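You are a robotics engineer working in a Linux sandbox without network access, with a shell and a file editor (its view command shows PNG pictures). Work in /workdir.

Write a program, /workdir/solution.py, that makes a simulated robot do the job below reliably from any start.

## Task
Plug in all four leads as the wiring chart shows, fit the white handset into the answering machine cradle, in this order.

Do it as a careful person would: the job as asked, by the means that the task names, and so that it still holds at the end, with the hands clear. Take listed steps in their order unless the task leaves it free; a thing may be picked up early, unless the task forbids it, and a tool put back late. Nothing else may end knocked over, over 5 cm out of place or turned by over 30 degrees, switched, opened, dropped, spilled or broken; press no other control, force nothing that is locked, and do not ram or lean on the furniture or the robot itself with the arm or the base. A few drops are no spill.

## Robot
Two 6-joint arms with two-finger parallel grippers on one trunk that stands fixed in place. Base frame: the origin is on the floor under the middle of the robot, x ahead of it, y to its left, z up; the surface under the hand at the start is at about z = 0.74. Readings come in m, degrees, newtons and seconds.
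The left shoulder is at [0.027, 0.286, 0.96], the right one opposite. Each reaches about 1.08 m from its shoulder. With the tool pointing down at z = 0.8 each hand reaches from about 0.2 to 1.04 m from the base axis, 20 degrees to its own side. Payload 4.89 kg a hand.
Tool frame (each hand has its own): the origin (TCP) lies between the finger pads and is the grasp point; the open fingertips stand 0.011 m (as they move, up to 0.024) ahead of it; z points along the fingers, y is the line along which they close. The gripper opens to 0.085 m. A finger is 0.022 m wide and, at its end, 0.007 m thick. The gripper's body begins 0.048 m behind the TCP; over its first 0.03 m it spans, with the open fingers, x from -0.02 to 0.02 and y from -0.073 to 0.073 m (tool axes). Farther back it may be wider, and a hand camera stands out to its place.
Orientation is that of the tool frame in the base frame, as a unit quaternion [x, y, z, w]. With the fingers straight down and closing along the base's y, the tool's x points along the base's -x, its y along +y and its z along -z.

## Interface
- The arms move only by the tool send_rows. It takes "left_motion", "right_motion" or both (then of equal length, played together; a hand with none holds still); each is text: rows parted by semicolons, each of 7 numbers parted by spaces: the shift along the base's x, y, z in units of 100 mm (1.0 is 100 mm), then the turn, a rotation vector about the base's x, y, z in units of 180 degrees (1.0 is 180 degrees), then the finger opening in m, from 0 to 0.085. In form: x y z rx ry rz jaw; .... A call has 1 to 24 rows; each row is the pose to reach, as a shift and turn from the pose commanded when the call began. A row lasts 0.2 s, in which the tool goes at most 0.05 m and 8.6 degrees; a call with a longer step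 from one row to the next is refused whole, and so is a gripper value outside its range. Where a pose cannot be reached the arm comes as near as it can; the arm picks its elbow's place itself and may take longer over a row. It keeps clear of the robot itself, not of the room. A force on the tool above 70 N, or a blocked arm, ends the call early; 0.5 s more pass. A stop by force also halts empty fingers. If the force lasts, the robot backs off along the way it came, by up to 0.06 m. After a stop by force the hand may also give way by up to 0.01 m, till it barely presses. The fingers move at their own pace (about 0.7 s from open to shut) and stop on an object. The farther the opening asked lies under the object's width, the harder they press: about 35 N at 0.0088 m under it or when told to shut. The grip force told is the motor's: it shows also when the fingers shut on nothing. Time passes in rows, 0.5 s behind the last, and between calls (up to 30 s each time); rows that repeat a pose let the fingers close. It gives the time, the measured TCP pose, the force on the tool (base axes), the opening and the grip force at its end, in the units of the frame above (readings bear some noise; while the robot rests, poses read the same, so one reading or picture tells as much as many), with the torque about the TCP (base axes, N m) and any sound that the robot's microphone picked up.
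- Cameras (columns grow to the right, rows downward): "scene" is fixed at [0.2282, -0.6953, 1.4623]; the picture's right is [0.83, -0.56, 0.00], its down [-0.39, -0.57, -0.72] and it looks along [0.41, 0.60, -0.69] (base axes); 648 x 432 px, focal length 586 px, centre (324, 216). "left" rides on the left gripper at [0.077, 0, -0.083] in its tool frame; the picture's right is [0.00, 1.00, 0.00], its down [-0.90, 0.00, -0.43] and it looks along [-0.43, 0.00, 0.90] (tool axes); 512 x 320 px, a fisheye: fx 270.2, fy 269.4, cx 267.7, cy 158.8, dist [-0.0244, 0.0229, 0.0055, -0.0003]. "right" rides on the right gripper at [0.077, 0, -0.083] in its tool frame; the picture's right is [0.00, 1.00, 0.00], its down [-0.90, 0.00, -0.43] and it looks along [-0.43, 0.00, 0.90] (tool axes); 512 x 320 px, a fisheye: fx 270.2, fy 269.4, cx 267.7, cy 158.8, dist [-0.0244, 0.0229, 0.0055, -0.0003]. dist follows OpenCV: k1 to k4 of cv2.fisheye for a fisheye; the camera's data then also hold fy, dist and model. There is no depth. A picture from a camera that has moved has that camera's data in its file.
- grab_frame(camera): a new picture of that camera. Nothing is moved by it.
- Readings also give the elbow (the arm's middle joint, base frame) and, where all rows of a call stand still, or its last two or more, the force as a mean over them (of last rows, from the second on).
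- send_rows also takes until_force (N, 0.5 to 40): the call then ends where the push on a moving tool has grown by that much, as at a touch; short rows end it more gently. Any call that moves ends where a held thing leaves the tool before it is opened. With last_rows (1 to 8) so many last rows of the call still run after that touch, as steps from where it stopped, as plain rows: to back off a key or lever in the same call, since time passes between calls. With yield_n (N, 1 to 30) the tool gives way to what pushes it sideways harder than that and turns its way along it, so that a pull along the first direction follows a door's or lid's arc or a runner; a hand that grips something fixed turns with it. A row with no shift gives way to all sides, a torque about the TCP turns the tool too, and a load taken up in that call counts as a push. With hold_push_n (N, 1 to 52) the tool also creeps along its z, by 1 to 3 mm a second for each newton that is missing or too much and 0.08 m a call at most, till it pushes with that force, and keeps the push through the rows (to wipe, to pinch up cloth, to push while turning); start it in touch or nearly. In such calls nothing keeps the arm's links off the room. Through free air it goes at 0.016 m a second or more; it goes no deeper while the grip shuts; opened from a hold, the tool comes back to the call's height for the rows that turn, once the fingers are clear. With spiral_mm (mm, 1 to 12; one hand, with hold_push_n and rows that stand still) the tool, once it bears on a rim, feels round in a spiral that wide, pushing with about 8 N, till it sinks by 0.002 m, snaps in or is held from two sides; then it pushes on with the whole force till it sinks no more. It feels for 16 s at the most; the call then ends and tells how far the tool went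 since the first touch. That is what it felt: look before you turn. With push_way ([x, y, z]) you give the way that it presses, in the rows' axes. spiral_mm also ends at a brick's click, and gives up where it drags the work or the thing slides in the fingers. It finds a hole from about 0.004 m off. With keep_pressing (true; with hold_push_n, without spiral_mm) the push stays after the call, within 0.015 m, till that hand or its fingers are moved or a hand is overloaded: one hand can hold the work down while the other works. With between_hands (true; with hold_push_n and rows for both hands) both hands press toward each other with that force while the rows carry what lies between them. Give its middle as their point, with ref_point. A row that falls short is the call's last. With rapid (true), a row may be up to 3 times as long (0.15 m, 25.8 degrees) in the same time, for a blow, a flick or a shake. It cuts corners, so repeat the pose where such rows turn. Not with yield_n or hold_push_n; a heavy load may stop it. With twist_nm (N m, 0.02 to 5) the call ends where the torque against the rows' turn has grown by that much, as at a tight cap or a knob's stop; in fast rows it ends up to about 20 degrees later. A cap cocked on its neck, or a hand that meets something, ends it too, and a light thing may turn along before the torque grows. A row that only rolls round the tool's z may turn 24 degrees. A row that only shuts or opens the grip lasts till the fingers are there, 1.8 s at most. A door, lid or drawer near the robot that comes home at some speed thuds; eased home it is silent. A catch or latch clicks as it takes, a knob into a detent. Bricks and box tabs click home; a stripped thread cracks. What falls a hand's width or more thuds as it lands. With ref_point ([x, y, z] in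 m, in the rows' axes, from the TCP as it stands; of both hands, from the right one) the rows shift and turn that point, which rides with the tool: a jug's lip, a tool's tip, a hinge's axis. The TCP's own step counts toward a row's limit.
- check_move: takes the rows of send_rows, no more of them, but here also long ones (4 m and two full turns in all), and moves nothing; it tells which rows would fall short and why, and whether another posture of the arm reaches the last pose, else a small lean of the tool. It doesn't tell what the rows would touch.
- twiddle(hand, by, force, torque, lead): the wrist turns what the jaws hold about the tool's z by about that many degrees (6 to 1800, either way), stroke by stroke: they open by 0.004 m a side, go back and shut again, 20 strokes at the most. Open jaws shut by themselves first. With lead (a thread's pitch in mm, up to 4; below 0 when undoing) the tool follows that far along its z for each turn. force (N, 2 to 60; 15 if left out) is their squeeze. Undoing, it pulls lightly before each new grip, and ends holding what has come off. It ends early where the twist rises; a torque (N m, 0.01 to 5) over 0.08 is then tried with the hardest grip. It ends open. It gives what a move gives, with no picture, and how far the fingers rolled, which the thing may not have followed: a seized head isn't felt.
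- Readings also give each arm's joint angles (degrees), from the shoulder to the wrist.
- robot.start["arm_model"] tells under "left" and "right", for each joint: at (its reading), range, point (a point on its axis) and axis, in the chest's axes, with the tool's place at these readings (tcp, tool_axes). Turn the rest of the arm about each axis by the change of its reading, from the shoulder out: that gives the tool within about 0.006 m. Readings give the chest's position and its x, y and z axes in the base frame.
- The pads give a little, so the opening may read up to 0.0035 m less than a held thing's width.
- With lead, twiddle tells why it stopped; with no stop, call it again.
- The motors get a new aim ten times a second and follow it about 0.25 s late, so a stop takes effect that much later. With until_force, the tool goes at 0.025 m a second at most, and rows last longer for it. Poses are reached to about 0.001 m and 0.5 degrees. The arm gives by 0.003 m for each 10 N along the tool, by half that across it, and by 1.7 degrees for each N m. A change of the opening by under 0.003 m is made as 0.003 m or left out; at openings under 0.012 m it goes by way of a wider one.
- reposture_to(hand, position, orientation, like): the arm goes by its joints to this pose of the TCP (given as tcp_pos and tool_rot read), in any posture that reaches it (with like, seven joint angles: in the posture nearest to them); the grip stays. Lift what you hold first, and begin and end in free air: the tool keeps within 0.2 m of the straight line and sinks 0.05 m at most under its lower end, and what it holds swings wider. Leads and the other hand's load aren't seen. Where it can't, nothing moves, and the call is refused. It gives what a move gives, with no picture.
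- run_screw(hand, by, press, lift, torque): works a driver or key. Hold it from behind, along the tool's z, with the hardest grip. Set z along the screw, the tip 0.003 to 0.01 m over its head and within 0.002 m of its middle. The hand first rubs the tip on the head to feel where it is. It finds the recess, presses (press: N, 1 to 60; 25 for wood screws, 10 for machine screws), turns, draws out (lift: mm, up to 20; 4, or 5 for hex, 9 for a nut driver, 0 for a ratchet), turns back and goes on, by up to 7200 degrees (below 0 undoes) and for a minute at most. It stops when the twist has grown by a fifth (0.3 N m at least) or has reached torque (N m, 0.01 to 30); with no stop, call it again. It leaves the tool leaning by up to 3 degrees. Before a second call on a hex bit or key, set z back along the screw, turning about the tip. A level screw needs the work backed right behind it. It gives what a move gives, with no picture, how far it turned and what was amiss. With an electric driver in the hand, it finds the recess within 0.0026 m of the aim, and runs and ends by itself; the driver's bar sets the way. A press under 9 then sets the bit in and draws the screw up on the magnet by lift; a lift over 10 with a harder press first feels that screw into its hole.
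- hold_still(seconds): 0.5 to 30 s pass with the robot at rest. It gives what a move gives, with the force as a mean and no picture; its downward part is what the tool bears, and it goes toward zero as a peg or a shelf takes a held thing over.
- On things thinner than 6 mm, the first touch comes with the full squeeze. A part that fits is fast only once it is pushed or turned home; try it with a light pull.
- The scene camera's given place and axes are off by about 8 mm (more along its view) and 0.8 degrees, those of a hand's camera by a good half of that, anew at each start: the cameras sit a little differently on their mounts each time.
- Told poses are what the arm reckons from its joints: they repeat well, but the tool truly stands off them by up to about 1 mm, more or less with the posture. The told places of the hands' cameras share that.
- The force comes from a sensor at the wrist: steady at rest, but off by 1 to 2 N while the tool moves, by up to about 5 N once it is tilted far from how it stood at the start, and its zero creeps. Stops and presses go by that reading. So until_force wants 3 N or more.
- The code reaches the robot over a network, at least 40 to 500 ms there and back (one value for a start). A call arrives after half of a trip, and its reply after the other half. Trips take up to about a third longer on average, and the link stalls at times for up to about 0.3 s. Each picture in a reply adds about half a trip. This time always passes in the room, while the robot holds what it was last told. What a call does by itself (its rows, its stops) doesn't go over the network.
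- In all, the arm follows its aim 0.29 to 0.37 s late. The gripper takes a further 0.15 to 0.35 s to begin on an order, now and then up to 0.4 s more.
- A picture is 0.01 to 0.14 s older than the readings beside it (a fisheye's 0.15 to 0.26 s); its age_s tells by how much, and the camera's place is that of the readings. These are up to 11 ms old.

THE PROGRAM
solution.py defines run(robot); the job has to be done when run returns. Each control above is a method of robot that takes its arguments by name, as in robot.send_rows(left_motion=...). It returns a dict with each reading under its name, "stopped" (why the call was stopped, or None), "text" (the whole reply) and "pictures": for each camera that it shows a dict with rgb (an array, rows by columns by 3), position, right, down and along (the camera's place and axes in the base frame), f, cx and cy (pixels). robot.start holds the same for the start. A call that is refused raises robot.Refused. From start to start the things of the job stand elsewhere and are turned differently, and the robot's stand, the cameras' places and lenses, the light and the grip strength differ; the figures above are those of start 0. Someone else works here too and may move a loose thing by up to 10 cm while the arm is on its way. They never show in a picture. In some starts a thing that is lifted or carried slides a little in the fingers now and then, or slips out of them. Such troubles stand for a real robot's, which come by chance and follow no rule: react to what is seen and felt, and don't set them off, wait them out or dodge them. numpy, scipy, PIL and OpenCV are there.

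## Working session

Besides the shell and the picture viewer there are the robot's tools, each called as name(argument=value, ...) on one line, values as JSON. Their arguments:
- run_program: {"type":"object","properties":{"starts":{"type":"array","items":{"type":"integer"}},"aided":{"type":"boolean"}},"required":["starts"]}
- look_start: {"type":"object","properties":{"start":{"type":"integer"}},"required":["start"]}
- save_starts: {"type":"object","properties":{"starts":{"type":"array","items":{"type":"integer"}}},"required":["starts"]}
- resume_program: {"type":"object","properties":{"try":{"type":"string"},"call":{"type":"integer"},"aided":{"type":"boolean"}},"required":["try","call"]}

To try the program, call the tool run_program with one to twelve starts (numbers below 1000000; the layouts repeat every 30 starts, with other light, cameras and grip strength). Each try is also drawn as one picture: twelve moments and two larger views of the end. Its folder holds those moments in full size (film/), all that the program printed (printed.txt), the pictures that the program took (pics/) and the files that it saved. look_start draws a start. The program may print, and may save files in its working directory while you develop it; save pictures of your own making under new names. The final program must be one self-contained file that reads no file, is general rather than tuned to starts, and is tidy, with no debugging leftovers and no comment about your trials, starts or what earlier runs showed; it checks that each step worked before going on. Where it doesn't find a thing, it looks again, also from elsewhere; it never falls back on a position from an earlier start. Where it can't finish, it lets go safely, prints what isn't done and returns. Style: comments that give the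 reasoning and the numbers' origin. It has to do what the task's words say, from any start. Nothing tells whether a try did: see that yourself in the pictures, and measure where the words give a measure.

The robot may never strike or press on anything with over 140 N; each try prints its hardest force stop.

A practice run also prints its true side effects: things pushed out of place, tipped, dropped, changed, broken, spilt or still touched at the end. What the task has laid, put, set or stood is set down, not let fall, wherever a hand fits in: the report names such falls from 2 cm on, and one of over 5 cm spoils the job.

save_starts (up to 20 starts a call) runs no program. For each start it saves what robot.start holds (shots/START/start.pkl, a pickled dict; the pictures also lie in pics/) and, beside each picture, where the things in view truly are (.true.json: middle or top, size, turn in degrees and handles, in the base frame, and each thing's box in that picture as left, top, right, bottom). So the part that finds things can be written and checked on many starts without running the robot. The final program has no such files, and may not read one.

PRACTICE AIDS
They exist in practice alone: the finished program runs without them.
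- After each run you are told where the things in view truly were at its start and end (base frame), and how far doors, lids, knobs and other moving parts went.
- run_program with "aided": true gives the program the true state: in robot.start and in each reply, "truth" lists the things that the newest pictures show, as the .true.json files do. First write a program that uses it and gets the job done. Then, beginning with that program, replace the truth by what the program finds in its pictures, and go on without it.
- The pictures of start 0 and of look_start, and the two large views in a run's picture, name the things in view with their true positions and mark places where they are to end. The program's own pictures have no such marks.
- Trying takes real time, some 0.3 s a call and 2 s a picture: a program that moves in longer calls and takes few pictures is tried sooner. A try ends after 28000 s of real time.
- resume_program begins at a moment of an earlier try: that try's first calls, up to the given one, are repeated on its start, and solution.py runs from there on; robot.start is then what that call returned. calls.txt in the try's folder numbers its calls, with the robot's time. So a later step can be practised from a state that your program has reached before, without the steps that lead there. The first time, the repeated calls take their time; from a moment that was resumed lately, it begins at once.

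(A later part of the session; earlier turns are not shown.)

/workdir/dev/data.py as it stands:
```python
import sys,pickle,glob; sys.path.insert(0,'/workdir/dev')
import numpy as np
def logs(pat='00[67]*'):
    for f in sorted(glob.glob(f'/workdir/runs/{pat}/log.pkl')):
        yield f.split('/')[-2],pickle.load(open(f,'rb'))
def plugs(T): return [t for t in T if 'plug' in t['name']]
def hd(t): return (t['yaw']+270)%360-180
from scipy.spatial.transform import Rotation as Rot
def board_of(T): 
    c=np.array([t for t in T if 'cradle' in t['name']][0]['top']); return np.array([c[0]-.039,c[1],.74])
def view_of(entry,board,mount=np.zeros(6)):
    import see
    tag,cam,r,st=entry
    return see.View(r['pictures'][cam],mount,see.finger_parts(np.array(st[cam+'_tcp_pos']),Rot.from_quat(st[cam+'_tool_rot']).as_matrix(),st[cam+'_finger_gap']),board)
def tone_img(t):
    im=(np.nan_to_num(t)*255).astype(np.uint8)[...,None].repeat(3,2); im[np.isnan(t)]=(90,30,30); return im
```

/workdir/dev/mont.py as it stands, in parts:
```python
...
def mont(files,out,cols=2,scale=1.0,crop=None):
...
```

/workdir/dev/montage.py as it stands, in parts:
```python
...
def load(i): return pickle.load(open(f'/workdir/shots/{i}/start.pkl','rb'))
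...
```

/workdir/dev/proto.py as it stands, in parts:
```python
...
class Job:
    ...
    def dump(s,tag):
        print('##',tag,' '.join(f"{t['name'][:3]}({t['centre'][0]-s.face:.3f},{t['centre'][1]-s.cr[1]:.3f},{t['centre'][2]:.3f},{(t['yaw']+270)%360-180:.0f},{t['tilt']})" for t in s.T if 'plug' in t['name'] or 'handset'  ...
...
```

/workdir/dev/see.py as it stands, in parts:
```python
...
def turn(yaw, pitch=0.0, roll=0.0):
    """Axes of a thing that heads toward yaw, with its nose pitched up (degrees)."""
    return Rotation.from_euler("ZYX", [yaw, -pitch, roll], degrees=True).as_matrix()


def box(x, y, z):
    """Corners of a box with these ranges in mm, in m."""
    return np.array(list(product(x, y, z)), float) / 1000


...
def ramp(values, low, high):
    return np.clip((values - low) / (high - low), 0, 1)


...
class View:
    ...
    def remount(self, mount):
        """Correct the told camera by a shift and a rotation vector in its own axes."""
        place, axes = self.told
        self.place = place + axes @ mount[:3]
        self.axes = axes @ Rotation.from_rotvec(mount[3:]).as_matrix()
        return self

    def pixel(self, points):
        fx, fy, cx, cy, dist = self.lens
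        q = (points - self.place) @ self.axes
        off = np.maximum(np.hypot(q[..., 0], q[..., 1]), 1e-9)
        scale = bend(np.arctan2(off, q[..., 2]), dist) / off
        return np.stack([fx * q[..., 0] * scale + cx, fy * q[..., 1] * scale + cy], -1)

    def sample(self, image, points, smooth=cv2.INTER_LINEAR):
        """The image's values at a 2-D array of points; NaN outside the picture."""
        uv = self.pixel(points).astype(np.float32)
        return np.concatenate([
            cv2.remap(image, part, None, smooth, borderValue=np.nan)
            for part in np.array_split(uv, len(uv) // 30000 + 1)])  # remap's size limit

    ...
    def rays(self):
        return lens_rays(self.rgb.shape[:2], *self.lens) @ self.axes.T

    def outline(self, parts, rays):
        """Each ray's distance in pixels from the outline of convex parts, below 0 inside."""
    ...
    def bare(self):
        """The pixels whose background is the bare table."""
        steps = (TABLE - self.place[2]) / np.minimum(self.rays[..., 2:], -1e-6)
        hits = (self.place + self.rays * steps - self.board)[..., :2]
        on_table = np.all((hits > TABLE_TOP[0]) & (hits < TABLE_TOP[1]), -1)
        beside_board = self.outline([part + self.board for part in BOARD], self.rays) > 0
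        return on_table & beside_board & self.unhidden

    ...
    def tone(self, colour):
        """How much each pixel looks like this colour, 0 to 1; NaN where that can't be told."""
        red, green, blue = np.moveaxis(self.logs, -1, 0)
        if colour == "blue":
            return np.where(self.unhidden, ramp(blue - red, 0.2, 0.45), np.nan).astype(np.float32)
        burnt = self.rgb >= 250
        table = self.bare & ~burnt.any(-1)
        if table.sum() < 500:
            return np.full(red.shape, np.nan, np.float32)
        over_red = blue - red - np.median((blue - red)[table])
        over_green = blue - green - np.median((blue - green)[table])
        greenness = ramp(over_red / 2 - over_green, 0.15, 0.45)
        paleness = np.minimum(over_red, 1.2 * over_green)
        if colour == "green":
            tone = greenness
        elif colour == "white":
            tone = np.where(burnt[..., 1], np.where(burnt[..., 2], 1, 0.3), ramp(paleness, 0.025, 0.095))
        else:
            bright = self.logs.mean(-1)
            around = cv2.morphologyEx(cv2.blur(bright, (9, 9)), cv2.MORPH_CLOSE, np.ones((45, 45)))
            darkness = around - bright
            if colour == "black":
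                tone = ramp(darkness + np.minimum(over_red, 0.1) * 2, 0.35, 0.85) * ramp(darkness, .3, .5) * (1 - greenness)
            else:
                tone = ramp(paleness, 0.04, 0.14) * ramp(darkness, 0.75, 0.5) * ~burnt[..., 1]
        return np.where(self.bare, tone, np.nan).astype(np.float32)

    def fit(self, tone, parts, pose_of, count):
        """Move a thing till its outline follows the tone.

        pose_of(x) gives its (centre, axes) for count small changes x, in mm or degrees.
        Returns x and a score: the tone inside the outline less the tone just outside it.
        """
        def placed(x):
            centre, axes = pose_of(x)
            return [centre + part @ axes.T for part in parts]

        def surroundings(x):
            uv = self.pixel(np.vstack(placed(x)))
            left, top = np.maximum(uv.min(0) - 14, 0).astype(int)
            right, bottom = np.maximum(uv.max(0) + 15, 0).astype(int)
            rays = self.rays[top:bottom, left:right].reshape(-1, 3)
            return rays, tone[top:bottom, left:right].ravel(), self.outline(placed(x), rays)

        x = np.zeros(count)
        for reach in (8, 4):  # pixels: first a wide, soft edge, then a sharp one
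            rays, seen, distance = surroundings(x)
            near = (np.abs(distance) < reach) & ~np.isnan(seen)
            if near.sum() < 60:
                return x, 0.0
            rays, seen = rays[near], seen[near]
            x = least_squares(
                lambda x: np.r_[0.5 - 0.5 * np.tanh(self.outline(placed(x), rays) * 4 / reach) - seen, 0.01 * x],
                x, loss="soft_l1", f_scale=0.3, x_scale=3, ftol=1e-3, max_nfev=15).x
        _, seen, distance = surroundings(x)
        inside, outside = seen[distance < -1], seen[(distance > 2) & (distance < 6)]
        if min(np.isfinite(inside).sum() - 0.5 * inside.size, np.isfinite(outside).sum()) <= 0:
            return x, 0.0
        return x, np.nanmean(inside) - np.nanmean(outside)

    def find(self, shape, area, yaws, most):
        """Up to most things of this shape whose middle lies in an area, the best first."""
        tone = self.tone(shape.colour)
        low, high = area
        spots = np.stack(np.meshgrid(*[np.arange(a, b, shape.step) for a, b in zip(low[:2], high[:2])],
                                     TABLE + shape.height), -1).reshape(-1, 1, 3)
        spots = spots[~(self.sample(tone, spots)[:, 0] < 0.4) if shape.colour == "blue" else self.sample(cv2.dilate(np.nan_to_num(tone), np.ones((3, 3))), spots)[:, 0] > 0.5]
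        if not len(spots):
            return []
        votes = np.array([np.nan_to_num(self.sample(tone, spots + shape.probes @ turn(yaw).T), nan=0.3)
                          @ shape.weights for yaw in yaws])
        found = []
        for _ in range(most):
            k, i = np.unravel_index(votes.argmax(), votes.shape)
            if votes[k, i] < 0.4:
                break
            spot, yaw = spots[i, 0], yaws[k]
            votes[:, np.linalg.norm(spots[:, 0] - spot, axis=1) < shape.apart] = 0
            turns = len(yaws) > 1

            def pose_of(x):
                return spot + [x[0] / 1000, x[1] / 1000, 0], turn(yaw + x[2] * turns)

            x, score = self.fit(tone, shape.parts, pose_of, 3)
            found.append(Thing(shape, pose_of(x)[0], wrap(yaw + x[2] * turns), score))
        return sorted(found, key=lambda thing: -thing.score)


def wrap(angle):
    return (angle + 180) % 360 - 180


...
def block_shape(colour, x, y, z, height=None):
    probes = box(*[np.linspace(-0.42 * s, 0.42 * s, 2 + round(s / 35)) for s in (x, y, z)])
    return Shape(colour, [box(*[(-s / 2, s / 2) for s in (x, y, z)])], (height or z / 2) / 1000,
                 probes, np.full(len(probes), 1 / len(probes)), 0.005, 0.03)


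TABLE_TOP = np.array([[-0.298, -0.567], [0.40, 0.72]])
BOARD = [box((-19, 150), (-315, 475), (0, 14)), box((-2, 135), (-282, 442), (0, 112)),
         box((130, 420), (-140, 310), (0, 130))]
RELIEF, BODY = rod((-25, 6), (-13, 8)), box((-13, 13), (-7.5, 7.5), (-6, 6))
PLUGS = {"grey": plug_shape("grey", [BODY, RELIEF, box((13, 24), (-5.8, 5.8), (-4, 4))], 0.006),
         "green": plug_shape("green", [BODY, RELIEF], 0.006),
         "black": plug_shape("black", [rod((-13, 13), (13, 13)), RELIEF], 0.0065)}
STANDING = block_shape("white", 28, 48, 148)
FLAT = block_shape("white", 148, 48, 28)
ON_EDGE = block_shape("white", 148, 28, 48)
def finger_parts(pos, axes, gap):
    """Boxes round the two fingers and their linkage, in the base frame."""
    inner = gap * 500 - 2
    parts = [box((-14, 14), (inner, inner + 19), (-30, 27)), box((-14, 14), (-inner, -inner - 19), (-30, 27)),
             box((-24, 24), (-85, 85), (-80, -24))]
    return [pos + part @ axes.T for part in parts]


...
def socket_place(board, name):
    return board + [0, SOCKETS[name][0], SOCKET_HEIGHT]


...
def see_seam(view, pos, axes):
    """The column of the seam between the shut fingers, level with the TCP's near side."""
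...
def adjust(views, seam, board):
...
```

```bash
cd /workdir; python3 - <<'E'
import sys,time; sys.path.insert(0,'/workdir/dev')
from data import *; from see import *
np.set_printoptions(precision=1,suppress=True,linewidth=200)
M={}
for name,L in logs('007*'):
    B=board_of(L[0][2]['truth'])
    for cam in('left','right'):
        V=[view_of(e,B) for e in L if e[0]=='calib' and e[1]==cam]; e=[e for e in L if e[0]=='shut' and e[1]==cam][0]; sv=view_of(e,B)
        pos=np.array(e[3][cam+'_tcp_pos']); R=Rot.from_quat(e[3][cam+'_tool_rot']).as_matrix()
        seam=(sv,*see_seam(sv,pos,R))
        m,b,S,f=adjust(V,seam,B+[.002,-.002,0]); M[name,cam]=(m,b)
        c=np.array(sv.lens[2:4])
        def err(x):
            return np.concatenate([((v.remount(x[:6]).pixel(socket_place(x[6:9],n))-c)*(1+x[9])+c-uv)/.2 for v,n,uv in S]+[[(sv.remount(x[:6]).pixel(seam[1])[0]-seam[2])/.1],x[:3]/.008,x[3:6]/.008])
        s=least_squares(err,np.r_[m,b,0],loss='soft_l1',x_scale=.001); x=s.x; sd=np.sqrt(np.diag(np.linalg.inv(s.jac.T@s.jac)))
        print(name,cam,'told',(sv.told[0]-pos)@R*1000,np.round(sv.told[1][:,2]@R,3),sv.lens[0],'true',(sv.remount(m).place-pos)@R*1000,'b',(b-B)*1000,'| f',round(x[9]*100,2),'+-',round(sd[9]*100,2),(x[6:9]-B)*1000,sd[6:9]*1000)
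pickle.dump(M,open('dev/mounts.pkl','wb'))
E
```

```text
007_start1 left told [ 77.    0.2 -83.2] [-0.4 -0.   0.9] 270.2 true [ 71.2  -6.5 -83.3] b [-1.8 -0.8  0.5] | f -0.36 +- 0.22 [-1.7 -0.6  0.8] [0.2 0.2 0.4]
007_start1 right told [ 77.3   0.  -83.2] [-0.4 -0.   0.9] 270.2 true [ 73.9  -0.2 -78.3] b [-2.2 -0.6 -0.1] | f -0.09 +- 0.18 [-2.2 -0.7 -0.1] [0.2 0.1 0.4]
007_start13 left told [ 76.9  -0.4 -83.2] [-0.4 -0.   0.9] 270.2 true [ 77.5  -3.7 -83.7] b [-0.8 -0.8  1. ] | f -0.04 +- 0.2 [-0.7 -0.8  1.2] [0.2 0.2 0.3]
007_start13 right told [ 77.3  -0.6 -82.5] [-0.4 -0.   0.9] 270.2 true [ 72.9   5.3 -77. ] b [-1.3 -0.4  0.1] | f 0.08 +- 0.16 [-1.2 -0.4  0.1] [0.1 0.1 0.3]
007_start19 left told [ 76.    0.3 -83.1] [-0.4  0.   0.9] 270.2 true [ 81.1   0.4 -80.2] b [-0.1 -0.6  0.9] | f -0.41 +- 0.2 [-0.1 -0.4  1.1] [0.2 0.2 0.3]
007_start19 right told [ 75.9   0.2 -82.7] [-0.4 -0.   0.9] 270.2 true [ 73.9  -5.8 -75.9] b [0.2 0.2 0. ] | f 0.07 +- 0.24 [ 0.2  0.2 -0. ] [0.2 0.1 0.3]
007_start2 left told [ 77.2   0.  -83. ] [-0.4 -0.   0.9] 270.2 true [ 75.2  -1.  -81. ] b [-0.6 -0.5 -0.1] | f -0.17 +- 0.19 [-0.6 -0.4 -0.1] [0.2 0.2 0.4]
007_start2 right told [ 77.7   0.  -83.2] [-0.4 -0.   0.9] 270.2 true [ 79.1  -3.  -89.1] b [-2.9  0.1 -0.2] | f -0.08 +- 0.23 [-2.9  0.1 -0.3] [0.2 0.2 0.4]
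007_start21 left told [ 77.1  -0.  -83.4] [-0.4  0.   0.9] 270.2 true [ 75.7   4.7 -86.3] b [-2.5 -0.1  0.1] | f -0.26 +- 0.17 [-2.5 -0.   0.2] [0.2 0.1 0.3]
007_start21 right told [ 78.    0.4 -83.2] [-0.4 -0.   0.9] 270.2 true [ 77.3   3.8 -79.1] b [-2.8 -0.2 -0.2] | f 0.11 +- 0.17 [-2.8 -0.1 -0.3] [0.2 0.1 0.3]
007_start28 left told [ 75.8  -0.1 -80.9] [-0.4 -0.   0.9] 270.2 true [ 82.5   4.6 -93.3] b [-2.1 -1.   0.4] | f -0.12 +- 0.2 [-2.1 -0.9  0.5] [0.2 0.2 0.3]
007_start28 right told [ 77.7   0.4 -83.1] [-0.4 -0.   0.9] 270.2 true [ 77.8  -0.7 -75.2] b [-2.7 -1.   0. ] | f 0.05 +- 0.16 [-2.7 -1.  -0.1] [0.2 0.1 0.3]
007_start3 left told [ 76.3  -0.  -83.2] [-0.4  0.   0.9] 270.2 true [ 74.2  -0.8 -81.9] b [0.  0.1 0.5] | f -0.42 +- 0.22 [0.1 0.3 0.8] [0.2 0.2 0.3]
007_start3 right told [ 76.7  -0.3 -82.5] [-0.4 -0.   0.9] 270.2 true [ 79.4   3.  -88.8] b [-0.5 -0.8 -0.3] | f -0.11 +- 0.19 [-0.5 -0.8 -0.3] [0.2 0.2 0.3]
007_start5 left told [ 76.3   0.2 -82.9] [-0.4  0.   0.9] 270.2 true [ 75.2  -1.  -84.2] b [-1.5 -0.6  0.2] | f -0.26 +- 0.2 [-1.4 -0.5  0.4] [0.2 0.2 0.3]
007_start5 right told [ 73.4  -0.4 -76.7] [-0.4 -0.   0.9] 270.2 true [ 79.   -1.  -92.6] b [ 0.3 -0.4  0.4] | f 0.25 +- 0.22 [ 0.3 -0.2  0.6] [0.2 0.2 0.3]
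```

```bash
cd /workdir; cat > dev/tplug.py <<'E'
import sys,time,collections; sys.path.insert(0,'/workdir/dev')
from data import *; from see import *
np.set_printoptions(precision=1,suppress=True,linewidth=200)
M=pickle.load(open('/workdir/dev/mounts.pkl','rb')); E=collections.defaultdict(list); FP=[]; T0=time.time(); n=0
for name,L in logs('007*'):
    per=[]
    for i,e in enumerate(L):
        tag,cam,r,st=e
        if tag not in sys.argv[1:]: continue
        m,b=M[name,cam]; v=view_of(e,b,m); P=[t for t in plugs(r['truth']) if t['centre'][2]<.775]
        if tag=='survey': cols=('grey','green','black'); area=(b+[-.29,-.55,0],b+[-.03,.6,0])
        else:
            p=np.array(st[cam+'_tcp_pos']); t=min(P,key=lambda t:np.linalg.norm(np.array(t['centre'][:2])-p[:2])); P=[t]; cols=(t['name'].split()[0],); c=np.array(t['centre']); area=(c-.025,c+.025)
        for col in cols:
            F=v.find(PLUGS[col],area,np.arange(-180,180,15),6 if tag=='survey' else 2); n+=1; used=set()
            for t in P:
                if col not in t['name']: continue
                c=np.array(t['centre']); u=v.pixel(c).astype(int)
                vis=15<u[0]<496 and 15<u[1]<300 and v.bare[u[1]-8:u[1]+9,u[0]-5:u[0]+6].all()
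                f=[f for f in F if np.linalg.norm((f.centre-c)[:2])<.012]
                if f:
                    used|={id(x) for x in f}; f=f[0]; d=(f.centre-c)@turn(hd(t))*1000; E[tag,col].append([d[0],d[1],wrap(f.yaw-hd(t)),f.score*100]); per.append((f.centre-c)[:2]*1000)
                    if abs(wrap(f.yaw-hd(t)))>12 or f.score<.5 or np.abs(d[:2]).max()>4: print('  odd',name,i,tag,col,u,np.array(E[tag,col][-1]),c[2])
                elif vis: print('  MISS',name,i,tag,col,u,c[2])
            FP+=[(round(f.score,2),name,i,col,v.pixel(f.centre).astype(int).tolist()) for f in F if id(f) not in used]
    print(name,np.median(per,0))
for k in sorted(E): print(k,len(E[k]),'med',np.median(E[k],0),'sd',np.std(E[k],0),'min score',np.min(E[k],0)[3].round())
print(sorted(FP)[::-1][:12]); print((time.time()-T0)/n)
E
python3 dev/tplug.py top pre; python3 dev/tplug.py survey
```

```text
007_start1 [-0.7 -0.2]
007_start13 [-0.2  0.2]
007_start19 [0.7 0.1]
007_start2 [-0.7  0.1]
  odd 007_start21 32 pre grey [260 152] [-4.5  0.7 -0.4 85.5] 0.746
007_start21 [-1.2  0.1]
  odd 007_start28 31 top grey [259  75] [-4.4 -0.5 -0.1 88.6] 0.746
  odd 007_start28 68 top black [270  75] [ 4.1 -0.6 -0.1 82.5] 0.758
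  odd 007_start28 69 pre black [271 159] [ 9.2 -0.7 -0.3 85.4] 0.758
007_start28 [-1.3 -1. ]
007_start3 [1.  0.7]
007_start5 [ 0.5 -0.5]
('pre', 'black') 40 med [-0.2  0.1  0.1 92.9] sd [1.8 0.9 0.8 3.2] min score 84.0
('pre', 'green') 16 med [-1.6 -0.3 -0.  95.2] sd [0.7 0.6 0.3 0.4] min score 94.0
('pre', 'grey') 16 med [-2.  -0.4  0.1 86.8] sd [1.2 0.6 0.5 4.3] min score 74.0
('top', 'black') 40 med [ 0.8 -0.2  0.1 95.7] sd [1.  0.9 0.5 2.1] min score 82.0
('top', 'green') 16 med [-1.1 -0.3  0.  96.7] sd [0.7 0.8 0.3 0.1] min score 96.0
('top', 'grey') 16 med [-2.5 -0.3  0.2 89.3] sd [1.  0.6 0.4 1.6] min score 87.0
[]
0.14120545983314514
  odd 007_start1 22 survey grey [320 185] [-4.8 -0.5  2.5 83.1] 0.746
  odd 007_start1 22 survey green [ 87 213] [ 1.1 -2.  -2.8  0. ] 0.746
  odd 007_start1 30 survey green [ 87 212] [ -2.1  -5.1 149.3   0. ] 0.746
  odd 007_start1 38 survey black [290 200] [  -6.6   -0.4 -179.9   88.7] 0.746
  odd 007_start1 43 survey green [232 222] [0.4 0.  2.2 0. ] 0.746
  odd 007_start1 75 survey black [400 199] [ 0.1 -1.6 -0.9  0. ] 0.746
007_start1 [-0.5 -0.1]
  odd 007_start13 22 survey black [  0 203] [  -5.2    0.9 -165.8   99.1] 0.746
  odd 007_start13 51 survey green [187 210] [  -3.4    1.6 -155.3    0. ] 0.746
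007_start13 [-0.5 -0. ]
  odd 007_start19 30 survey grey [325 162] [-5.5 -0.7 -1.3 84.3] 0.746
  odd 007_start19 43 survey green [152 198] [-2.6  1.1  7.1  0. ] 0.746
  odd 007_start19 51 survey green [176 199] [ 0.1 -0.8 -3.9  0. ] 0.746
  odd 007_start19 59 survey black [489 165] [-4.4  0.2 -0.2 89.4] 0.746
  odd 007_start19 67 survey black [489 166] [-5.5  0.4 -1.  87.8] 0.746
007_start19 [ 0.4 -0.2]
  odd 007_start2 22 survey grey [337 145] [-4.3 -0.2  1.5 85.3] 0.746
  odd 007_start2 22 survey black [173 182] [-3.4  0.6  1.3  0. ] 0.746
  odd 007_start2 22 survey black [ 11 194] [-0.9  4.8 -1.8 96.4] 0.746
  odd 007_start2 30 survey grey [338 156] [-5.5  0.8 -1.4 86.1] 0.746
  odd 007_start2 30 survey black [ 36 200] [-0.7  5.  -2.2 96.4] 0.746
  odd 007_start2 30 survey black [ 12 195] [-1.2  7.1 -0.8 97. ] 0.746
007_start2 [-0.9  0.1]
  odd 007_start21 22 survey grey [266 194] [-5.5 -0.6  1.6 84.7] 0.746
  odd 007_start21 30 survey black [ 23 158] [-0.4  4.2 -2.3 97.4] 0.746
  odd 007_start21 30 survey black [  2 163] [ 0.3  4.6 -5.  99.9] 0.746
  odd 007_start21 51 survey green [173 198] [-1.2 -1.1 -2.6  0. ] 0.746
007_start21 [-1.  0.]
  odd 007_start28 22 survey black [ 20 147] [-4.1  3.6  0.8 91.9] 0.747
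  odd 007_start28 22 survey black [ -1 128] [-7.   4.9  5.5 92.2] 0.746
  odd 007_start28 30 survey black [ 20 147] [-4.4  4.1  1.2 91.8] 0.747
  odd 007_start28 30 survey black [ -2 128] [-8.4  5.4  5.1 91.6] 0.746
  odd 007_start28 38 survey black [ 70 143] [ -8.7   2.4 176.1  90.9] 0.747
007_start28 [-1.  -0.3]
  odd 007_start3 22 survey grey [339 138] [  -0.3    1.2 -177.9   83.4] 0.746
  odd 007_start3 22 survey black [  3 154] [-1.5  5.   1.1 94.4] 0.746
  odd 007_start3 30 survey black [  3 154] [-1.7  4.8  1.6 95.4] 0.746
  odd 007_start3 38 survey green [180 182] [ 1.1 -0.9 -4.   0. ] 0.746
007_start3 [1.  0.7]
  odd 007_start5 22 survey black [162 173] [-0.5  0.2 -0.9  0. ] 0.746
  odd 007_start5 22 survey black [ 10 194] [ -8.2   2.3 177.8  96.8] 0.746
  odd 007_start5 30 survey grey [315 184] [ -0.8  -1.2 174.8  80.6] 0.746
  odd 007_start5 51 survey green [186 207] [-0.2 -1.6 -3.8  0. ] 0.746
007_start5 [ 0.2 -0.5]
('survey', 'black') 215 med [-0.1  0.3 -0.1 96.3] sd [ 1.8  1.5 23.9 11.7] min score 0.0
('survey', 'green') 61 med [-1.4 -0.8 -2.8 96.1] sd [ 1.   1.2 27.7 34.1] min score 0.0
('survey', 'grey') 20 med [-3.  -0.1  0.6 87.2] sd [ 1.8  0.7 55.8  4.9] min score 80.0
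[(np.float32(0.68), '007_start28', 22, 'black', [28, 120]), (np.float32(0.66), '007_start2', 30, 'black', [180, 170]), (np.float32(0.61), '007_start19', 30, 'black', [4, 104]), (np.float32(0.56), '007_start28', 38, 'black', [81, 116]), (np.float32(0.56), '007_start2', 75, 'black', [458, 154]), (np.float32(0.54), '007_start19', 43, 'black', [107, 107]), (np.float32(0.53), '007_start2', 43, 'black', [429, 150]), (np.float32(0.52), '007_start28', 83, 'black', [104, 163]), (np.float32(0.51), '007_start2', 75, 'black', [452, 164]), (np.float32(0.51), '007_start19', 22, 'black', [5, 110]), (np.float32(0.49), '007_start2', 83, 'black', [108, 161]), (np.float32(0.49), '007_start2', 30, 'black', [188, 146])]
0.14909789628452724
```

```bash
cd /workdir; python3 - <<'E'
import re
s=open('dev/see.py').read()
s=s.replace("box((13, 24), (-5.8, 5.8), (-4, 4))","box((13, 19), (-5.8, 5.8), (-4, 4))")
s=s.replace("""            turns = len(yaws) > 1
""","""            turns = len(yaws) > 1
            if shape.colour in PLUGS:
                yaw = max((yaw, yaw + 180), key=lambda yaw: self.trail(tone, spot, yaw))
""")
s=s.replace("""    def find(self""","""    def trail(self, tone, spot, yaw):
        \"\"\"How surely a cord runs off behind a plug that heads toward yaw.\"\"\"
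        fan = np.stack(np.meshgrid(np.arange(-50, -19, 3), np.arange(-12, 13), 0), -1)[:, :, 0]
        fan[..., 1] *= 1
        return np.nan_to_num(self.sample(tone, spot + fan / 1000 @ turn(yaw).T), nan=0.2).max(0).mean()

    def find(self""")
s=s.replace("""    inner = gap * 500 - 2
    parts = [box((-14, 14), (inner, inner + 19), (-30, 27)), box((-14, 14), (-inner, -inner - 19), (-30, 27)),""","""    inner, tip = gap * 500 - 2, 27 - 13 * (gap / 0.085) ** 2
    parts = [box((-13, 13), (inner, inner + 19), (-30, tip)), box((-13, 13), (-inner, -inner - 19), (-30, tip)),""")
s=s.replace("""            tone = np.where(burnt[..., 1], np.where(burnt[..., 2], 1, 0.3), ramp(paleness, 0.025, 0.095))""",
"""            tone = ramp(cv2.GaussianBlur(np.minimum(over_red, 1.2 * over_green + ramp(over_red, .12, .2)), (0, 0), 1), 0.015, 0.07)
            tone = np.where(burnt[..., 1], np.where(self.rgb[..., 2] > 235, 1, 0.3), tone)""")
open('dev/see.py','w').write(s)
E
python3 dev/tplug.py survey top pre| grep -v '^007' | awk '!/odd/ || / -?1[0-9][0-9]\.[0-9]/ || / 0\. \]/'
cat > dev/ths.py <<'E'
import sys,time,collections; sys.path.insert(0,'/workdir/dev')
from data import *; from see import *; from mont import mont
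np.set_printoptions(precision=1,suppress=True,linewidth=200)
M=pickle.load(open('/workdir/dev/mounts.pkl','rb')); ims=[]; T0=time.time()
for name,L in logs('007*'):
    out=[]
    for i,e in enumerate(L):
        tag,cam,r,st=e
        if tag.replace('handset ','') not in ('far','top','pre','parked','top2','pre2') or 'handset' not in tag: continue
        m,b=M[name,cam]; v=view_of(e,b,m); t=[t for t in r['truth'] if 'handset' in t['name']][0]; c=np.array(t['centre'])
        area=(b+[-.29,-.55,0],b+[.14,.1,0])
        F=sorted(v.find(STANDING,area,np.arange(-90,90,15),3)+v.find(FLAT,area,np.arange(-90,90,10),2)+v.find(ON_EDGE,area,np.arange(-90,90,10),2),key=lambda f:-f.score)
        if not F: out.append(f'{i}:none'); ims.append(tone_img(v.tone('white'))); continue
        f=F[0]; o=max([g.score for g in F if g.shape is not STANDING or np.linalg.norm(g.centre-c)>.02],default=0)
        d=np.r_[(f.centre-c)[:2]*1000,(f.yaw-hd(t)+90)%180-90]
        out.append(f"{i}:{'' if f.shape is STANDING else 'LYING'}{np.round(d).astype(int).tolist()} {f.score:.2f}/{o:.2f}".replace(', ',','))
        if f.score<.7 or np.abs(d).max()>3.5: ims.append(tone_img(v.tone('white'))); cv2.putText(ims[-1],name+' '+out[-1],(3,14),0,.6,(0,0,255),1)
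    print(name[9:],' '.join(out))
print(time.time()-T0,len(ims)); mont(ims[:20],'/workdir/view/a.png',4,.75)
E
python3 dev/ths.py
```

```text
  odd 007_start1 22 survey grey [375 184] [0.4 2.  8.2 0. ] 0.746
  odd 007_start1 22 survey green [ 87 213] [ 1.1 -2.  -2.8  0. ] 0.746
  odd 007_start1 30 survey green [ 87 212] [ -2.1  -5.1 149.3   0. ] 0.746
  odd 007_start1 43 survey green [232 222] [0.4 0.  2.2 0. ] 0.746
  odd 007_start1 75 survey black [400 199] [ 0.  -1.4 -0.4  0. ] 0.746
  odd 007_start13 22 survey black [156 205] [-3.   0.4 -0.   0. ] 0.746
  odd 007_start13 30 survey black [157 205] [-3.9  0.  -1.3  0. ] 0.746
  odd 007_start13 43 survey green [178 205] [-1.1 -2.2 -4.4  0. ] 0.746
  odd 007_start28 38 survey green [148 200] [-1.4 -1.4 -3.3  0. ] 0.746
  odd 007_start5 22 survey black [ 10 194] [ -8.2   2.3 177.9  96.8] 0.746
('pre', 'black') 40 med [-0.2  0.1  0.1 93. ] sd [1.8 0.9 0.8 3.2] min score 84.0
('pre', 'green') 16 med [-1.6 -0.3 -0.  95.2] sd [0.7 0.6 0.3 0.4] min score 94.0
('pre', 'grey') 16 med [-0.5 -0.4  0.2 89.6] sd [1.7 0.6 0.6 3.6] min score 77.0
('survey', 'black') 220 med [-0.   0.3 -0.1 96.3] sd [ 1.6  1.6 12.1 11.6] min score 0.0
('survey', 'green') 66 med [-1.3 -0.8 -2.8 96.1] sd [ 0.9  1.2 18.7 25.4] min score 0.0
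('survey', 'grey') 22 med [-1.3  0.   0.7 91.7] sd [ 1.8  0.8  2.4 19.3] min score 0.0
('top', 'black') 40 med [ 0.8 -0.2  0.1 95.7] sd [1.  0.9 0.5 2.1] min score 82.0
('top', 'green') 16 med [-1.1 -0.3  0.  96.7] sd [0.7 0.8 0.3 0.1] min score 96.0
('top', 'grey') 16 med [-1.  -0.3  0.2 91.1] sd [1.1 0.6 0.4 0.5] min score 90.0
[(np.float32(0.89), '007_start28', 59, 'black', [401, 195]), (np.float32(0.66), '007_start28', 22, 'black', [29, 115]), (np.float32(0.6), '007_start19', 30, 'black', [4, 104]), (np.float32(0.56), '007_start28', 38, 'black', [81, 116]), (np.float32(0.54), '007_start19', 43, 'black', [107, 107]), (np.float32(0.53), '007_start2', 43, 'black', [429, 150]), (np.float32(0.51), '007_start2', 75, 'black', [458, 154]), (np.float32(0.51), '007_start2', 75, 'black', [452, 164]), (np.float32(0.51), '007_start19', 22, 'black', [5, 110]), (np.float32(0.49), '007_start2', 83, 'black', [108, 161]), (np.float32(0.49), '007_start2', 51, 'black', [417, 167]), (np.float32(0.49), '007_start1', 83, 'black', [100, 156])]
0.14963638252682157
1 0:none 1:[3,0,10] 0.97/0.84 2:[-1,0,0] 0.98/0.58 3:[-1,-1,0] 0.87/0.34 4:[-1,-1,-3] 0.86/0.41 7:[-2,0,0] 0.97/0.41 93:[0,-1,-1] 0.97/0.53 94:[1,1,13] 0.96/0.29
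13 0:none 1:[4,6,11] 0.00/0.00 2:[-1,1,0] 0.99/0.92 3:[1,-1,12] 0.78/0.48 4:[2,-2,14] 0.74/0.54 7:[0,1,2] 0.97/0.42 93:[0,1,5] 0.98/0.48 94:[1,2,9] 0.97/0.30
19 0:none 1:[7,3,13] 0.82/0.71 2:[1,0,0] 1.00/0.58 3:[0,0,0] 0.97/0.76 4:[3,-1,-1] 0.94/0.69 7:[0,0,-1] 0.86/0.68 93:[2,-2,-9] 0.96/0.58 94:[3,2,15] 0.94/0.56
2 0:none 1:LYING[59,25,21] 0.89/0.89 2:[-2,1,-1] 0.96/0.51 3:[-3,0,-2] 0.85/0.68 4:[-2,3,-2] 0.86/0.66 7:[-2,2,0] 0.91/0.69 93:[-1,0,-9] 0.97/0.60 94:[0,0,-10] 0.96/0.39
21 0:none 1:none 2:[-1,-1,-1] 0.93/0.34 3:[-1,1,-2] 0.85/0.46 4:LYING[78,-32,89] 0.91/0.91 7:[-2,0,3] 0.83/0.49 93:[-1,-1,-9] 0.93/0.55 94:[0,2,11] 0.86/0.50
28 0:none 1:[4,4,-9] 0.00/0.00 2:[0,-1,0] 0.96/0.00 3:LYING[36,-32,-18] 0.22/0.22 4:LYING[26,-28,-21] 0.32/0.32 7:[-1,0,-5] 0.89/0.41 93:[-1,-2,-10] 0.94/0.54 94:[1,-2,-12] 0.86/0.60
3 0:[4,-19,-33] 0.00/0.00 1:LYING[51,23,-76] 0.83/0.83 2:[0,0,0] 0.99/0.61 3:[1,-5,14] 0.58/0.52 4:LYING[-23,-84,-87] 0.60/0.60 7:[0,0,2] 0.91/0.42 93:[1,1,9] 0.95/0.51 94:[3,-2,-12] 0.91/0.24
5 0:[12,-20,-63] 0.00/0.00 1:LYING[52,21,88] 0.98/0.98 2:[0,0,0] 0.91/0.32 3:[1,0,2] 0.85/0.36 4:[2,-1,-40] 0.65/0.39 7:[2,-1,-1] 0.63/0.31 93:[5,-1,0] 0.94/0.57 94:[6,-1,0] 0.90/0.55
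19.428983688354492 41
```

View /workdir/view/a.png

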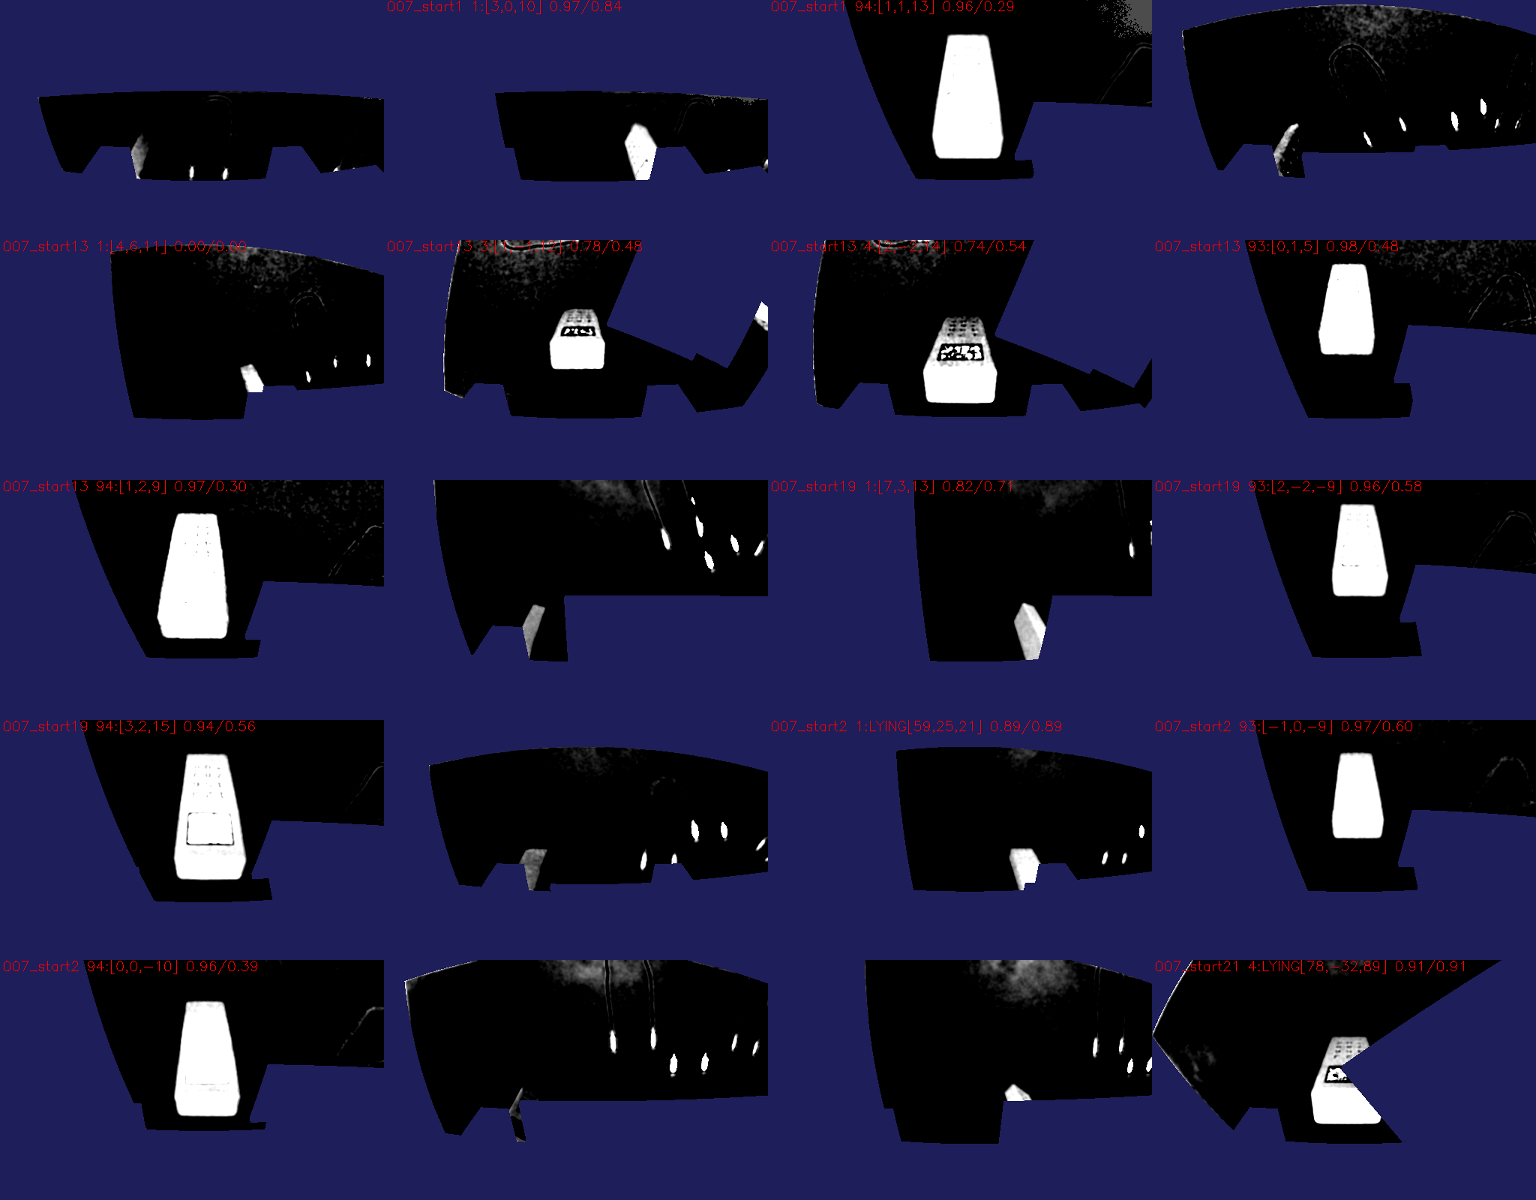

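```bash
cd /workdir; python3 - <<'E'
import sys; sys.path.insert(0,'/workdir/dev')
from data import *; from see import *; from mont import mont
M=pickle.load(open('/workdir/dev/mounts.pkl','rb')); ims=[]; raw=[]
for name,L in logs('007*'):
    for e in L:
        if e[0] not in('handset gripped2','handset over'): continue
        m,b=M[name,'right']; v=view_of(e,b,m); t=[t for t in e[2]['truth'] if 'handset' in t['name']][0]; c=np.array(t['centre'])
        G=np.stack(np.meshgrid(-.014,np.arange(80,-80,-.4)/1000,np.arange(35,-35,-.4)/1000,indexing='ij'),-1)[0][...,[0,2,1]]
        im=np.nan_to_num(v.sample(v.rgb.astype(np.float32),c+G)).astype(np.uint8)[...,::-1].copy()
        for z in range(-70,80,10): cv2.line(im,(0,int((80-z)/.4)),(8 if z else 20,int((80-z)/.4)),(0,0,255))
        ims.append(im)
        if name in('007_start1','007_start5'): raw.append(v.rgb[:,80:430,::-1])
mont(ims,'view/a.png',8); a=cv2.imread('view/a.png'); cv2.imwrite('view/a.png',np.vstack([a,np.hstack(raw)]))
E
```

```text
(no output)
```

View /workdir/view/a.png

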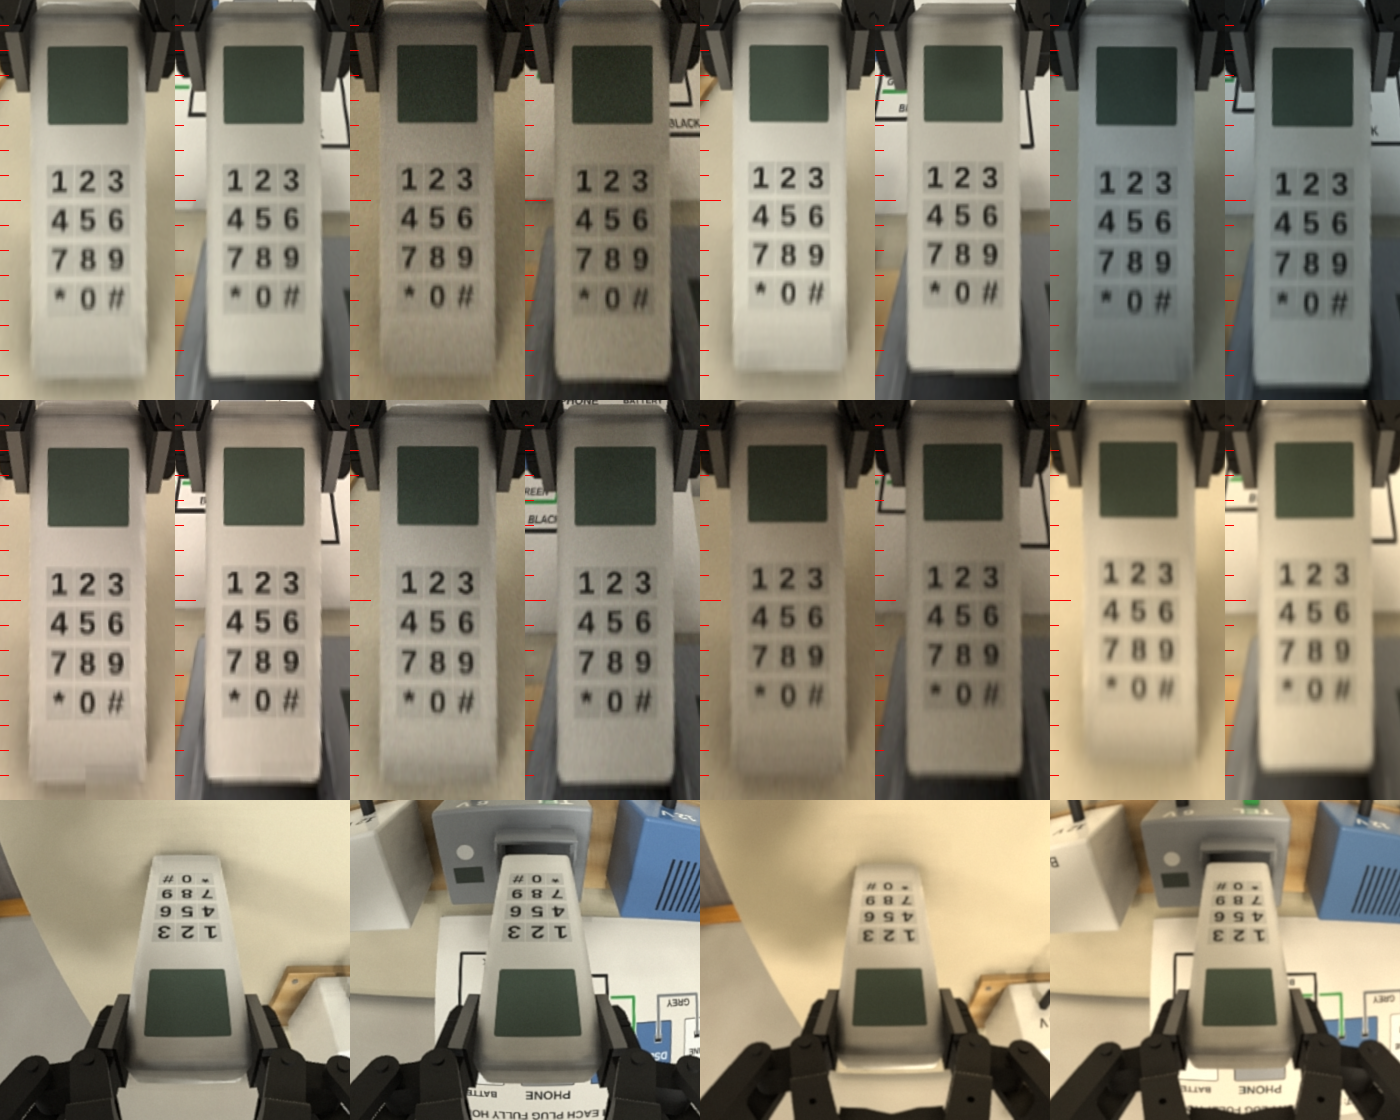

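```bash
cd /workdir; python3 - <<'E'
s=open('dev/see.py').read()
s=s.replace("ramp(blue - red, 0.2, 0.45)","ramp(blue - red - np.median(blue - red), 0.35, 0.6)")
s=s.replace("BOARD = [box((-19, 150), (-315, 475), (0, 14)), box((-2, 135), (-282, 442), (0, 112)),","BOARD = [box((-2, 135), (-282, 442), (0, 112)),")
s=s.replace("def fit(self, tone, parts, pose_of, count):","def fit(self, tone, parts, pose_of, count, reaches=(8, 4), swell=0.3):")
s=s.replace("x = np.zeros(count)\n        for reach in (8, 4):","x = np.zeros(count + 1)\n        for reach in reaches:")
s=s.replace("np.tanh(self.outline(placed(x), rays) * 4 / reach) - seen, 0.01 * x]","np.tanh((self.outline(placed(x), rays) - x[-1]) * 4 / reach) - seen, 0.01 * x, swell * x[-1]]")
s=s.replace("uv.min(0) - 14","uv.min(0) - 25").replace("uv.max(0) + 15","uv.max(0) + 26")
s=s.replace("x, score = self.fit(tone, shape.parts, pose_of, 3)","x, score = self.fit(tone, shape.parts, pose_of, 3, (8,4) if shape.colour in PLUGS else (14,8,4))")
s=s.replace("""        burnt = self.rgb >= 250
""","""        if colour == "display":
            bright = np.exp(self.logs.mean(-1))
            face = cv2.morphologyEx(bright, cv2.MORPH_CLOSE, np.ones((1, 121)))
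            return ramp(1 - bright / face, 0.1, 0.5)
        burnt = self.rgb >= 250
""")
s+='''
ROUTER = block_shape("blue", 110, 210, 78, 51)._replace(step=0.01, apart=0.08)
DISPLAY = [box([-14], (-16, 16), (30, 61))]
'''
open('dev/see.py','w').write(s)
E
python3 dev/ths.py; python3 - <<'E'
import sys,time,json; sys.path.insert(0,'/workdir/dev')
from data import *; from see import *; from mont import mont
np.set_printoptions(precision=1,suppress=True,linewidth=200)
M=pickle.load(open('/workdir/dev/mounts.pkl','rb'))
for name,L in logs('007*'):
    m,b=M[name,'right']; out=[]
    for e in L:
        if e[0] not in('handset gripped2','handset over','handset in','handset done'): continue
        v=view_of(e,b,m); t=[t for t in e[2]['truth'] if 'handset' in t['name']][0]; c=np.array(t['centre']); top=c+[.002,0,.05]
        def pose(x): 
            R=turn(x[4],x[2],0); return top+np.array([x[0],x[3],x[1]])/1000-R@[0,0,.046],R
        x,s=v.fit(v.tone('display'),DISPLAY,pose,5,(24,8,3),swell=30); cc,R=pose(x); foot=cc+R@[0,0,-.074]
        out.append(f"{e[0][8:12]} foot{(foot-c+[0,0,.074])*1000} p{x[2]:.1f} y{x[4]:.1f} {s:.2f}")
    print(name[9:],' | '.join(out))
# router size
for name,L in list(logs('007_start[23]')):
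    m,b=M[name,'left']; V=[view_of(e,b,m) for e in L if e[0]=='calib' and e[1]=='left']
    T=[v.tone('blue') for v in V]
    def res(x): return np.concatenate([np.nan_to_num(.5-.5*np.tanh(v.outline([b+box(x[:2],x[2:4],x[4:6])],v.rays[::2,::2])/2)-t[::2,::2]).ravel() for v,t in zip(V[:3]+V[4:],T[:3]+T[4:])])
    print(least_squares(res,[0,110,90,300,12,90],x_scale=3,max_nfev=20).x)
E
```

```text
1 0:none 1:[-1,-2,2] 0.95/0.83 2:[-1,0,0] 0.97/0.58 3:[-1,0,0] 0.87/0.33 4:[-1,-1,0] 0.86/0.31 7:[-1,0,0] 0.97/0.44 93:[-1,0,0] 0.98/0.31 94:[-1,-1,1] 0.96/0.12
13 0:none 1:LYING[49,23,-86] 0.95/0.95 2:[-1,1,0] 0.99/0.60 3:[0,-1,1] 0.80/0.38 4:LYING[40,-73,79] 0.47/0.47 7:[0,1,0] 0.97/0.41 93:[0,0,0] 0.98/0.31 94:[1,0,0] 0.97/0.12
19 0:none 1:[1,1,1] 0.80/0.62 2:[1,0,0] 1.00/0.58 3:[0,0,0] 0.97/0.77 4:[0,0,0] 0.94/0.69 7:[0,0,-1] 0.86/0.69 93:[1,0,0] 0.96/0.31 94:[1,0,0] 0.94/0.18
2 0:none 1:LYING[59,25,21] 0.90/0.90 2:[-2,1,-1] 0.96/0.29 3:[-3,1,-2] 0.85/0.67 4:[-2,3,-1] 0.85/0.61 7:[-3,1,1] 0.91/0.68 93:[-2,1,0] 0.97/0.40 94:[-2,1,0] 0.96/0.14
21 0:none 1:[-2,0,0] 0.00/0.00 2:[-1,-1,1] 0.95/0.37 3:[-1,-1,1] 0.81/0.80 4:LYING[78,-30,-90] 0.90/0.90 7:[-2,0,0] 0.84/0.33 93:[-2,0,0] 0.93/0.34 94:[-2,0,0] 0.86/0.15
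28 0:none 1:[17,4,-63] 0.00/0.00 2:[-1,0,-1] 0.97/0.26 3:[-1,-1,-2] 0.86/0.47 4:[-1,0,-2] 0.83/0.71 7:[-1,0,0] 0.89/0.43 93:[-2,-1,0] 0.94/0.33 94:[-1,0,1] 0.86/0.16
3 0:[-5,-9,-31] 0.00/0.00 1:LYING[49,20,-78] 0.84/0.84 2:[0,0,0] 0.99/0.56 3:[1,-6,20] 0.59/0.50 4:LYING[9,-81,89] 0.58/0.58 7:[0,0,0] 0.92/0.45 93:[0,0,-1] 0.96/0.39 94:[2,1,10] 0.92/0.03
5 0:[4,-20,-62] 0.00/0.00 1:LYING[52,21,88] 0.98/0.98 2:[0,0,0] 0.91/0.36 3:[1,-1,0] 0.85/0.26 4:[1,-1,0] 0.79/0.03 7:[2,-1,0] 0.63/0.31 93:[2,-1,2] 0.95/0.34 94:[3,-1,0] 0.91/0.31
32.14164900779724 20
1 grip foot[-0.1  0.   0.7] p0.2 y0.5 0.97 | over foot[-2.7 -0.3  0.7] p-1.0 y0.2 0.92 | in foot[-1.8 -0.4  0.5] p-0.4 y0.0 0.94 | done foot[-5.3 -0.5  4.8] p-0.5 y-0.1 0.82
13 grip foot[-1.1  0.2  0.9] p-0.5 y-0.2 0.96 | over foot[-3.9  0.3  1.1] p-1.3 y-0.1 0.89 | in foot[-5.2  0.1  1.1] p-1.9 y-0.0 0.86 | done foot[-23.6   0.1   5.8] p-9.7 y-0.5 0.70
19 grip foot[ 2.9 -0.5  0.5] p0.7 y-0.1 0.91 | over foot[-0.9 -0.2  0.4] p-1.0 y-0.7 0.94 | in foot[-1.1  0.1  0.8] p-0.6 y-0.7 0.95 | done foot[-1.  -0.5  3.2] p0.2 y-0.7 0.93
2 grip foot[0.3 0.3 0.8] p0.6 y-0.4 0.93 | over foot[-5.1 -0.1  0.5] p-1.6 y-1.0 0.93 | in foot[-5.   0.   0.7] p-1.6 y-0.7 0.95 | done foot[-6.6  0.1  3.2] p-0.9 y-0.6 0.86
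21 grip foot[-1.2 -0.2  0.7] p0.2 y-0.4 0.99 | over foot[-3.1 -0.5  0.2] p-1.1 y-0.6 0.94 | in foot[-2.1 -0.6  0.6] p-0.5 y-0.4 0.98 | done foot[-5.1 -1.1  2.3] p-0.8 y-0.5 0.86
28 grip foot[-2.2 -0.3  1. ] p-0.3 y-1.0 0.96 | over foot[-5.2 -1.   0.7] p-1.7 y0.1 0.97 | in foot[-5.5 -0.2  0.9] p-1.8 y0.1 0.94 | done foot[-5.1 -0.6  3.2] p-0.7 y-0.0 0.96
3 grip foot[-0.2  0.1  0.8] p-0.2 y-0.1 0.95 | over foot[-3.8 -0.   1. ] p-1.9 y0.0 0.91 | in foot[-0.9  0.1  0.8] p-0.6 y0.3 0.90 | done foot[-6.1 -1.   4.4] p-1.5 y-0.3 0.82
5 grip foot[ 0.1 -0.4  0.9] p-0.9 y-1.1 0.92 | over foot[-1.8 -0.5  1.2] p-1.3 y0.9 0.89 | in foot[-0.7  0.1  1.3] p-1.1 y0.8 0.89 | done foot[-5.4 -0.9  7.1] p-1.0 y-0.3 0.77
[  1.1  34.2  88.4 301.6  16.3 105.2]
[  2.2  16.5  88.  301.9  15.6 111.9]
```

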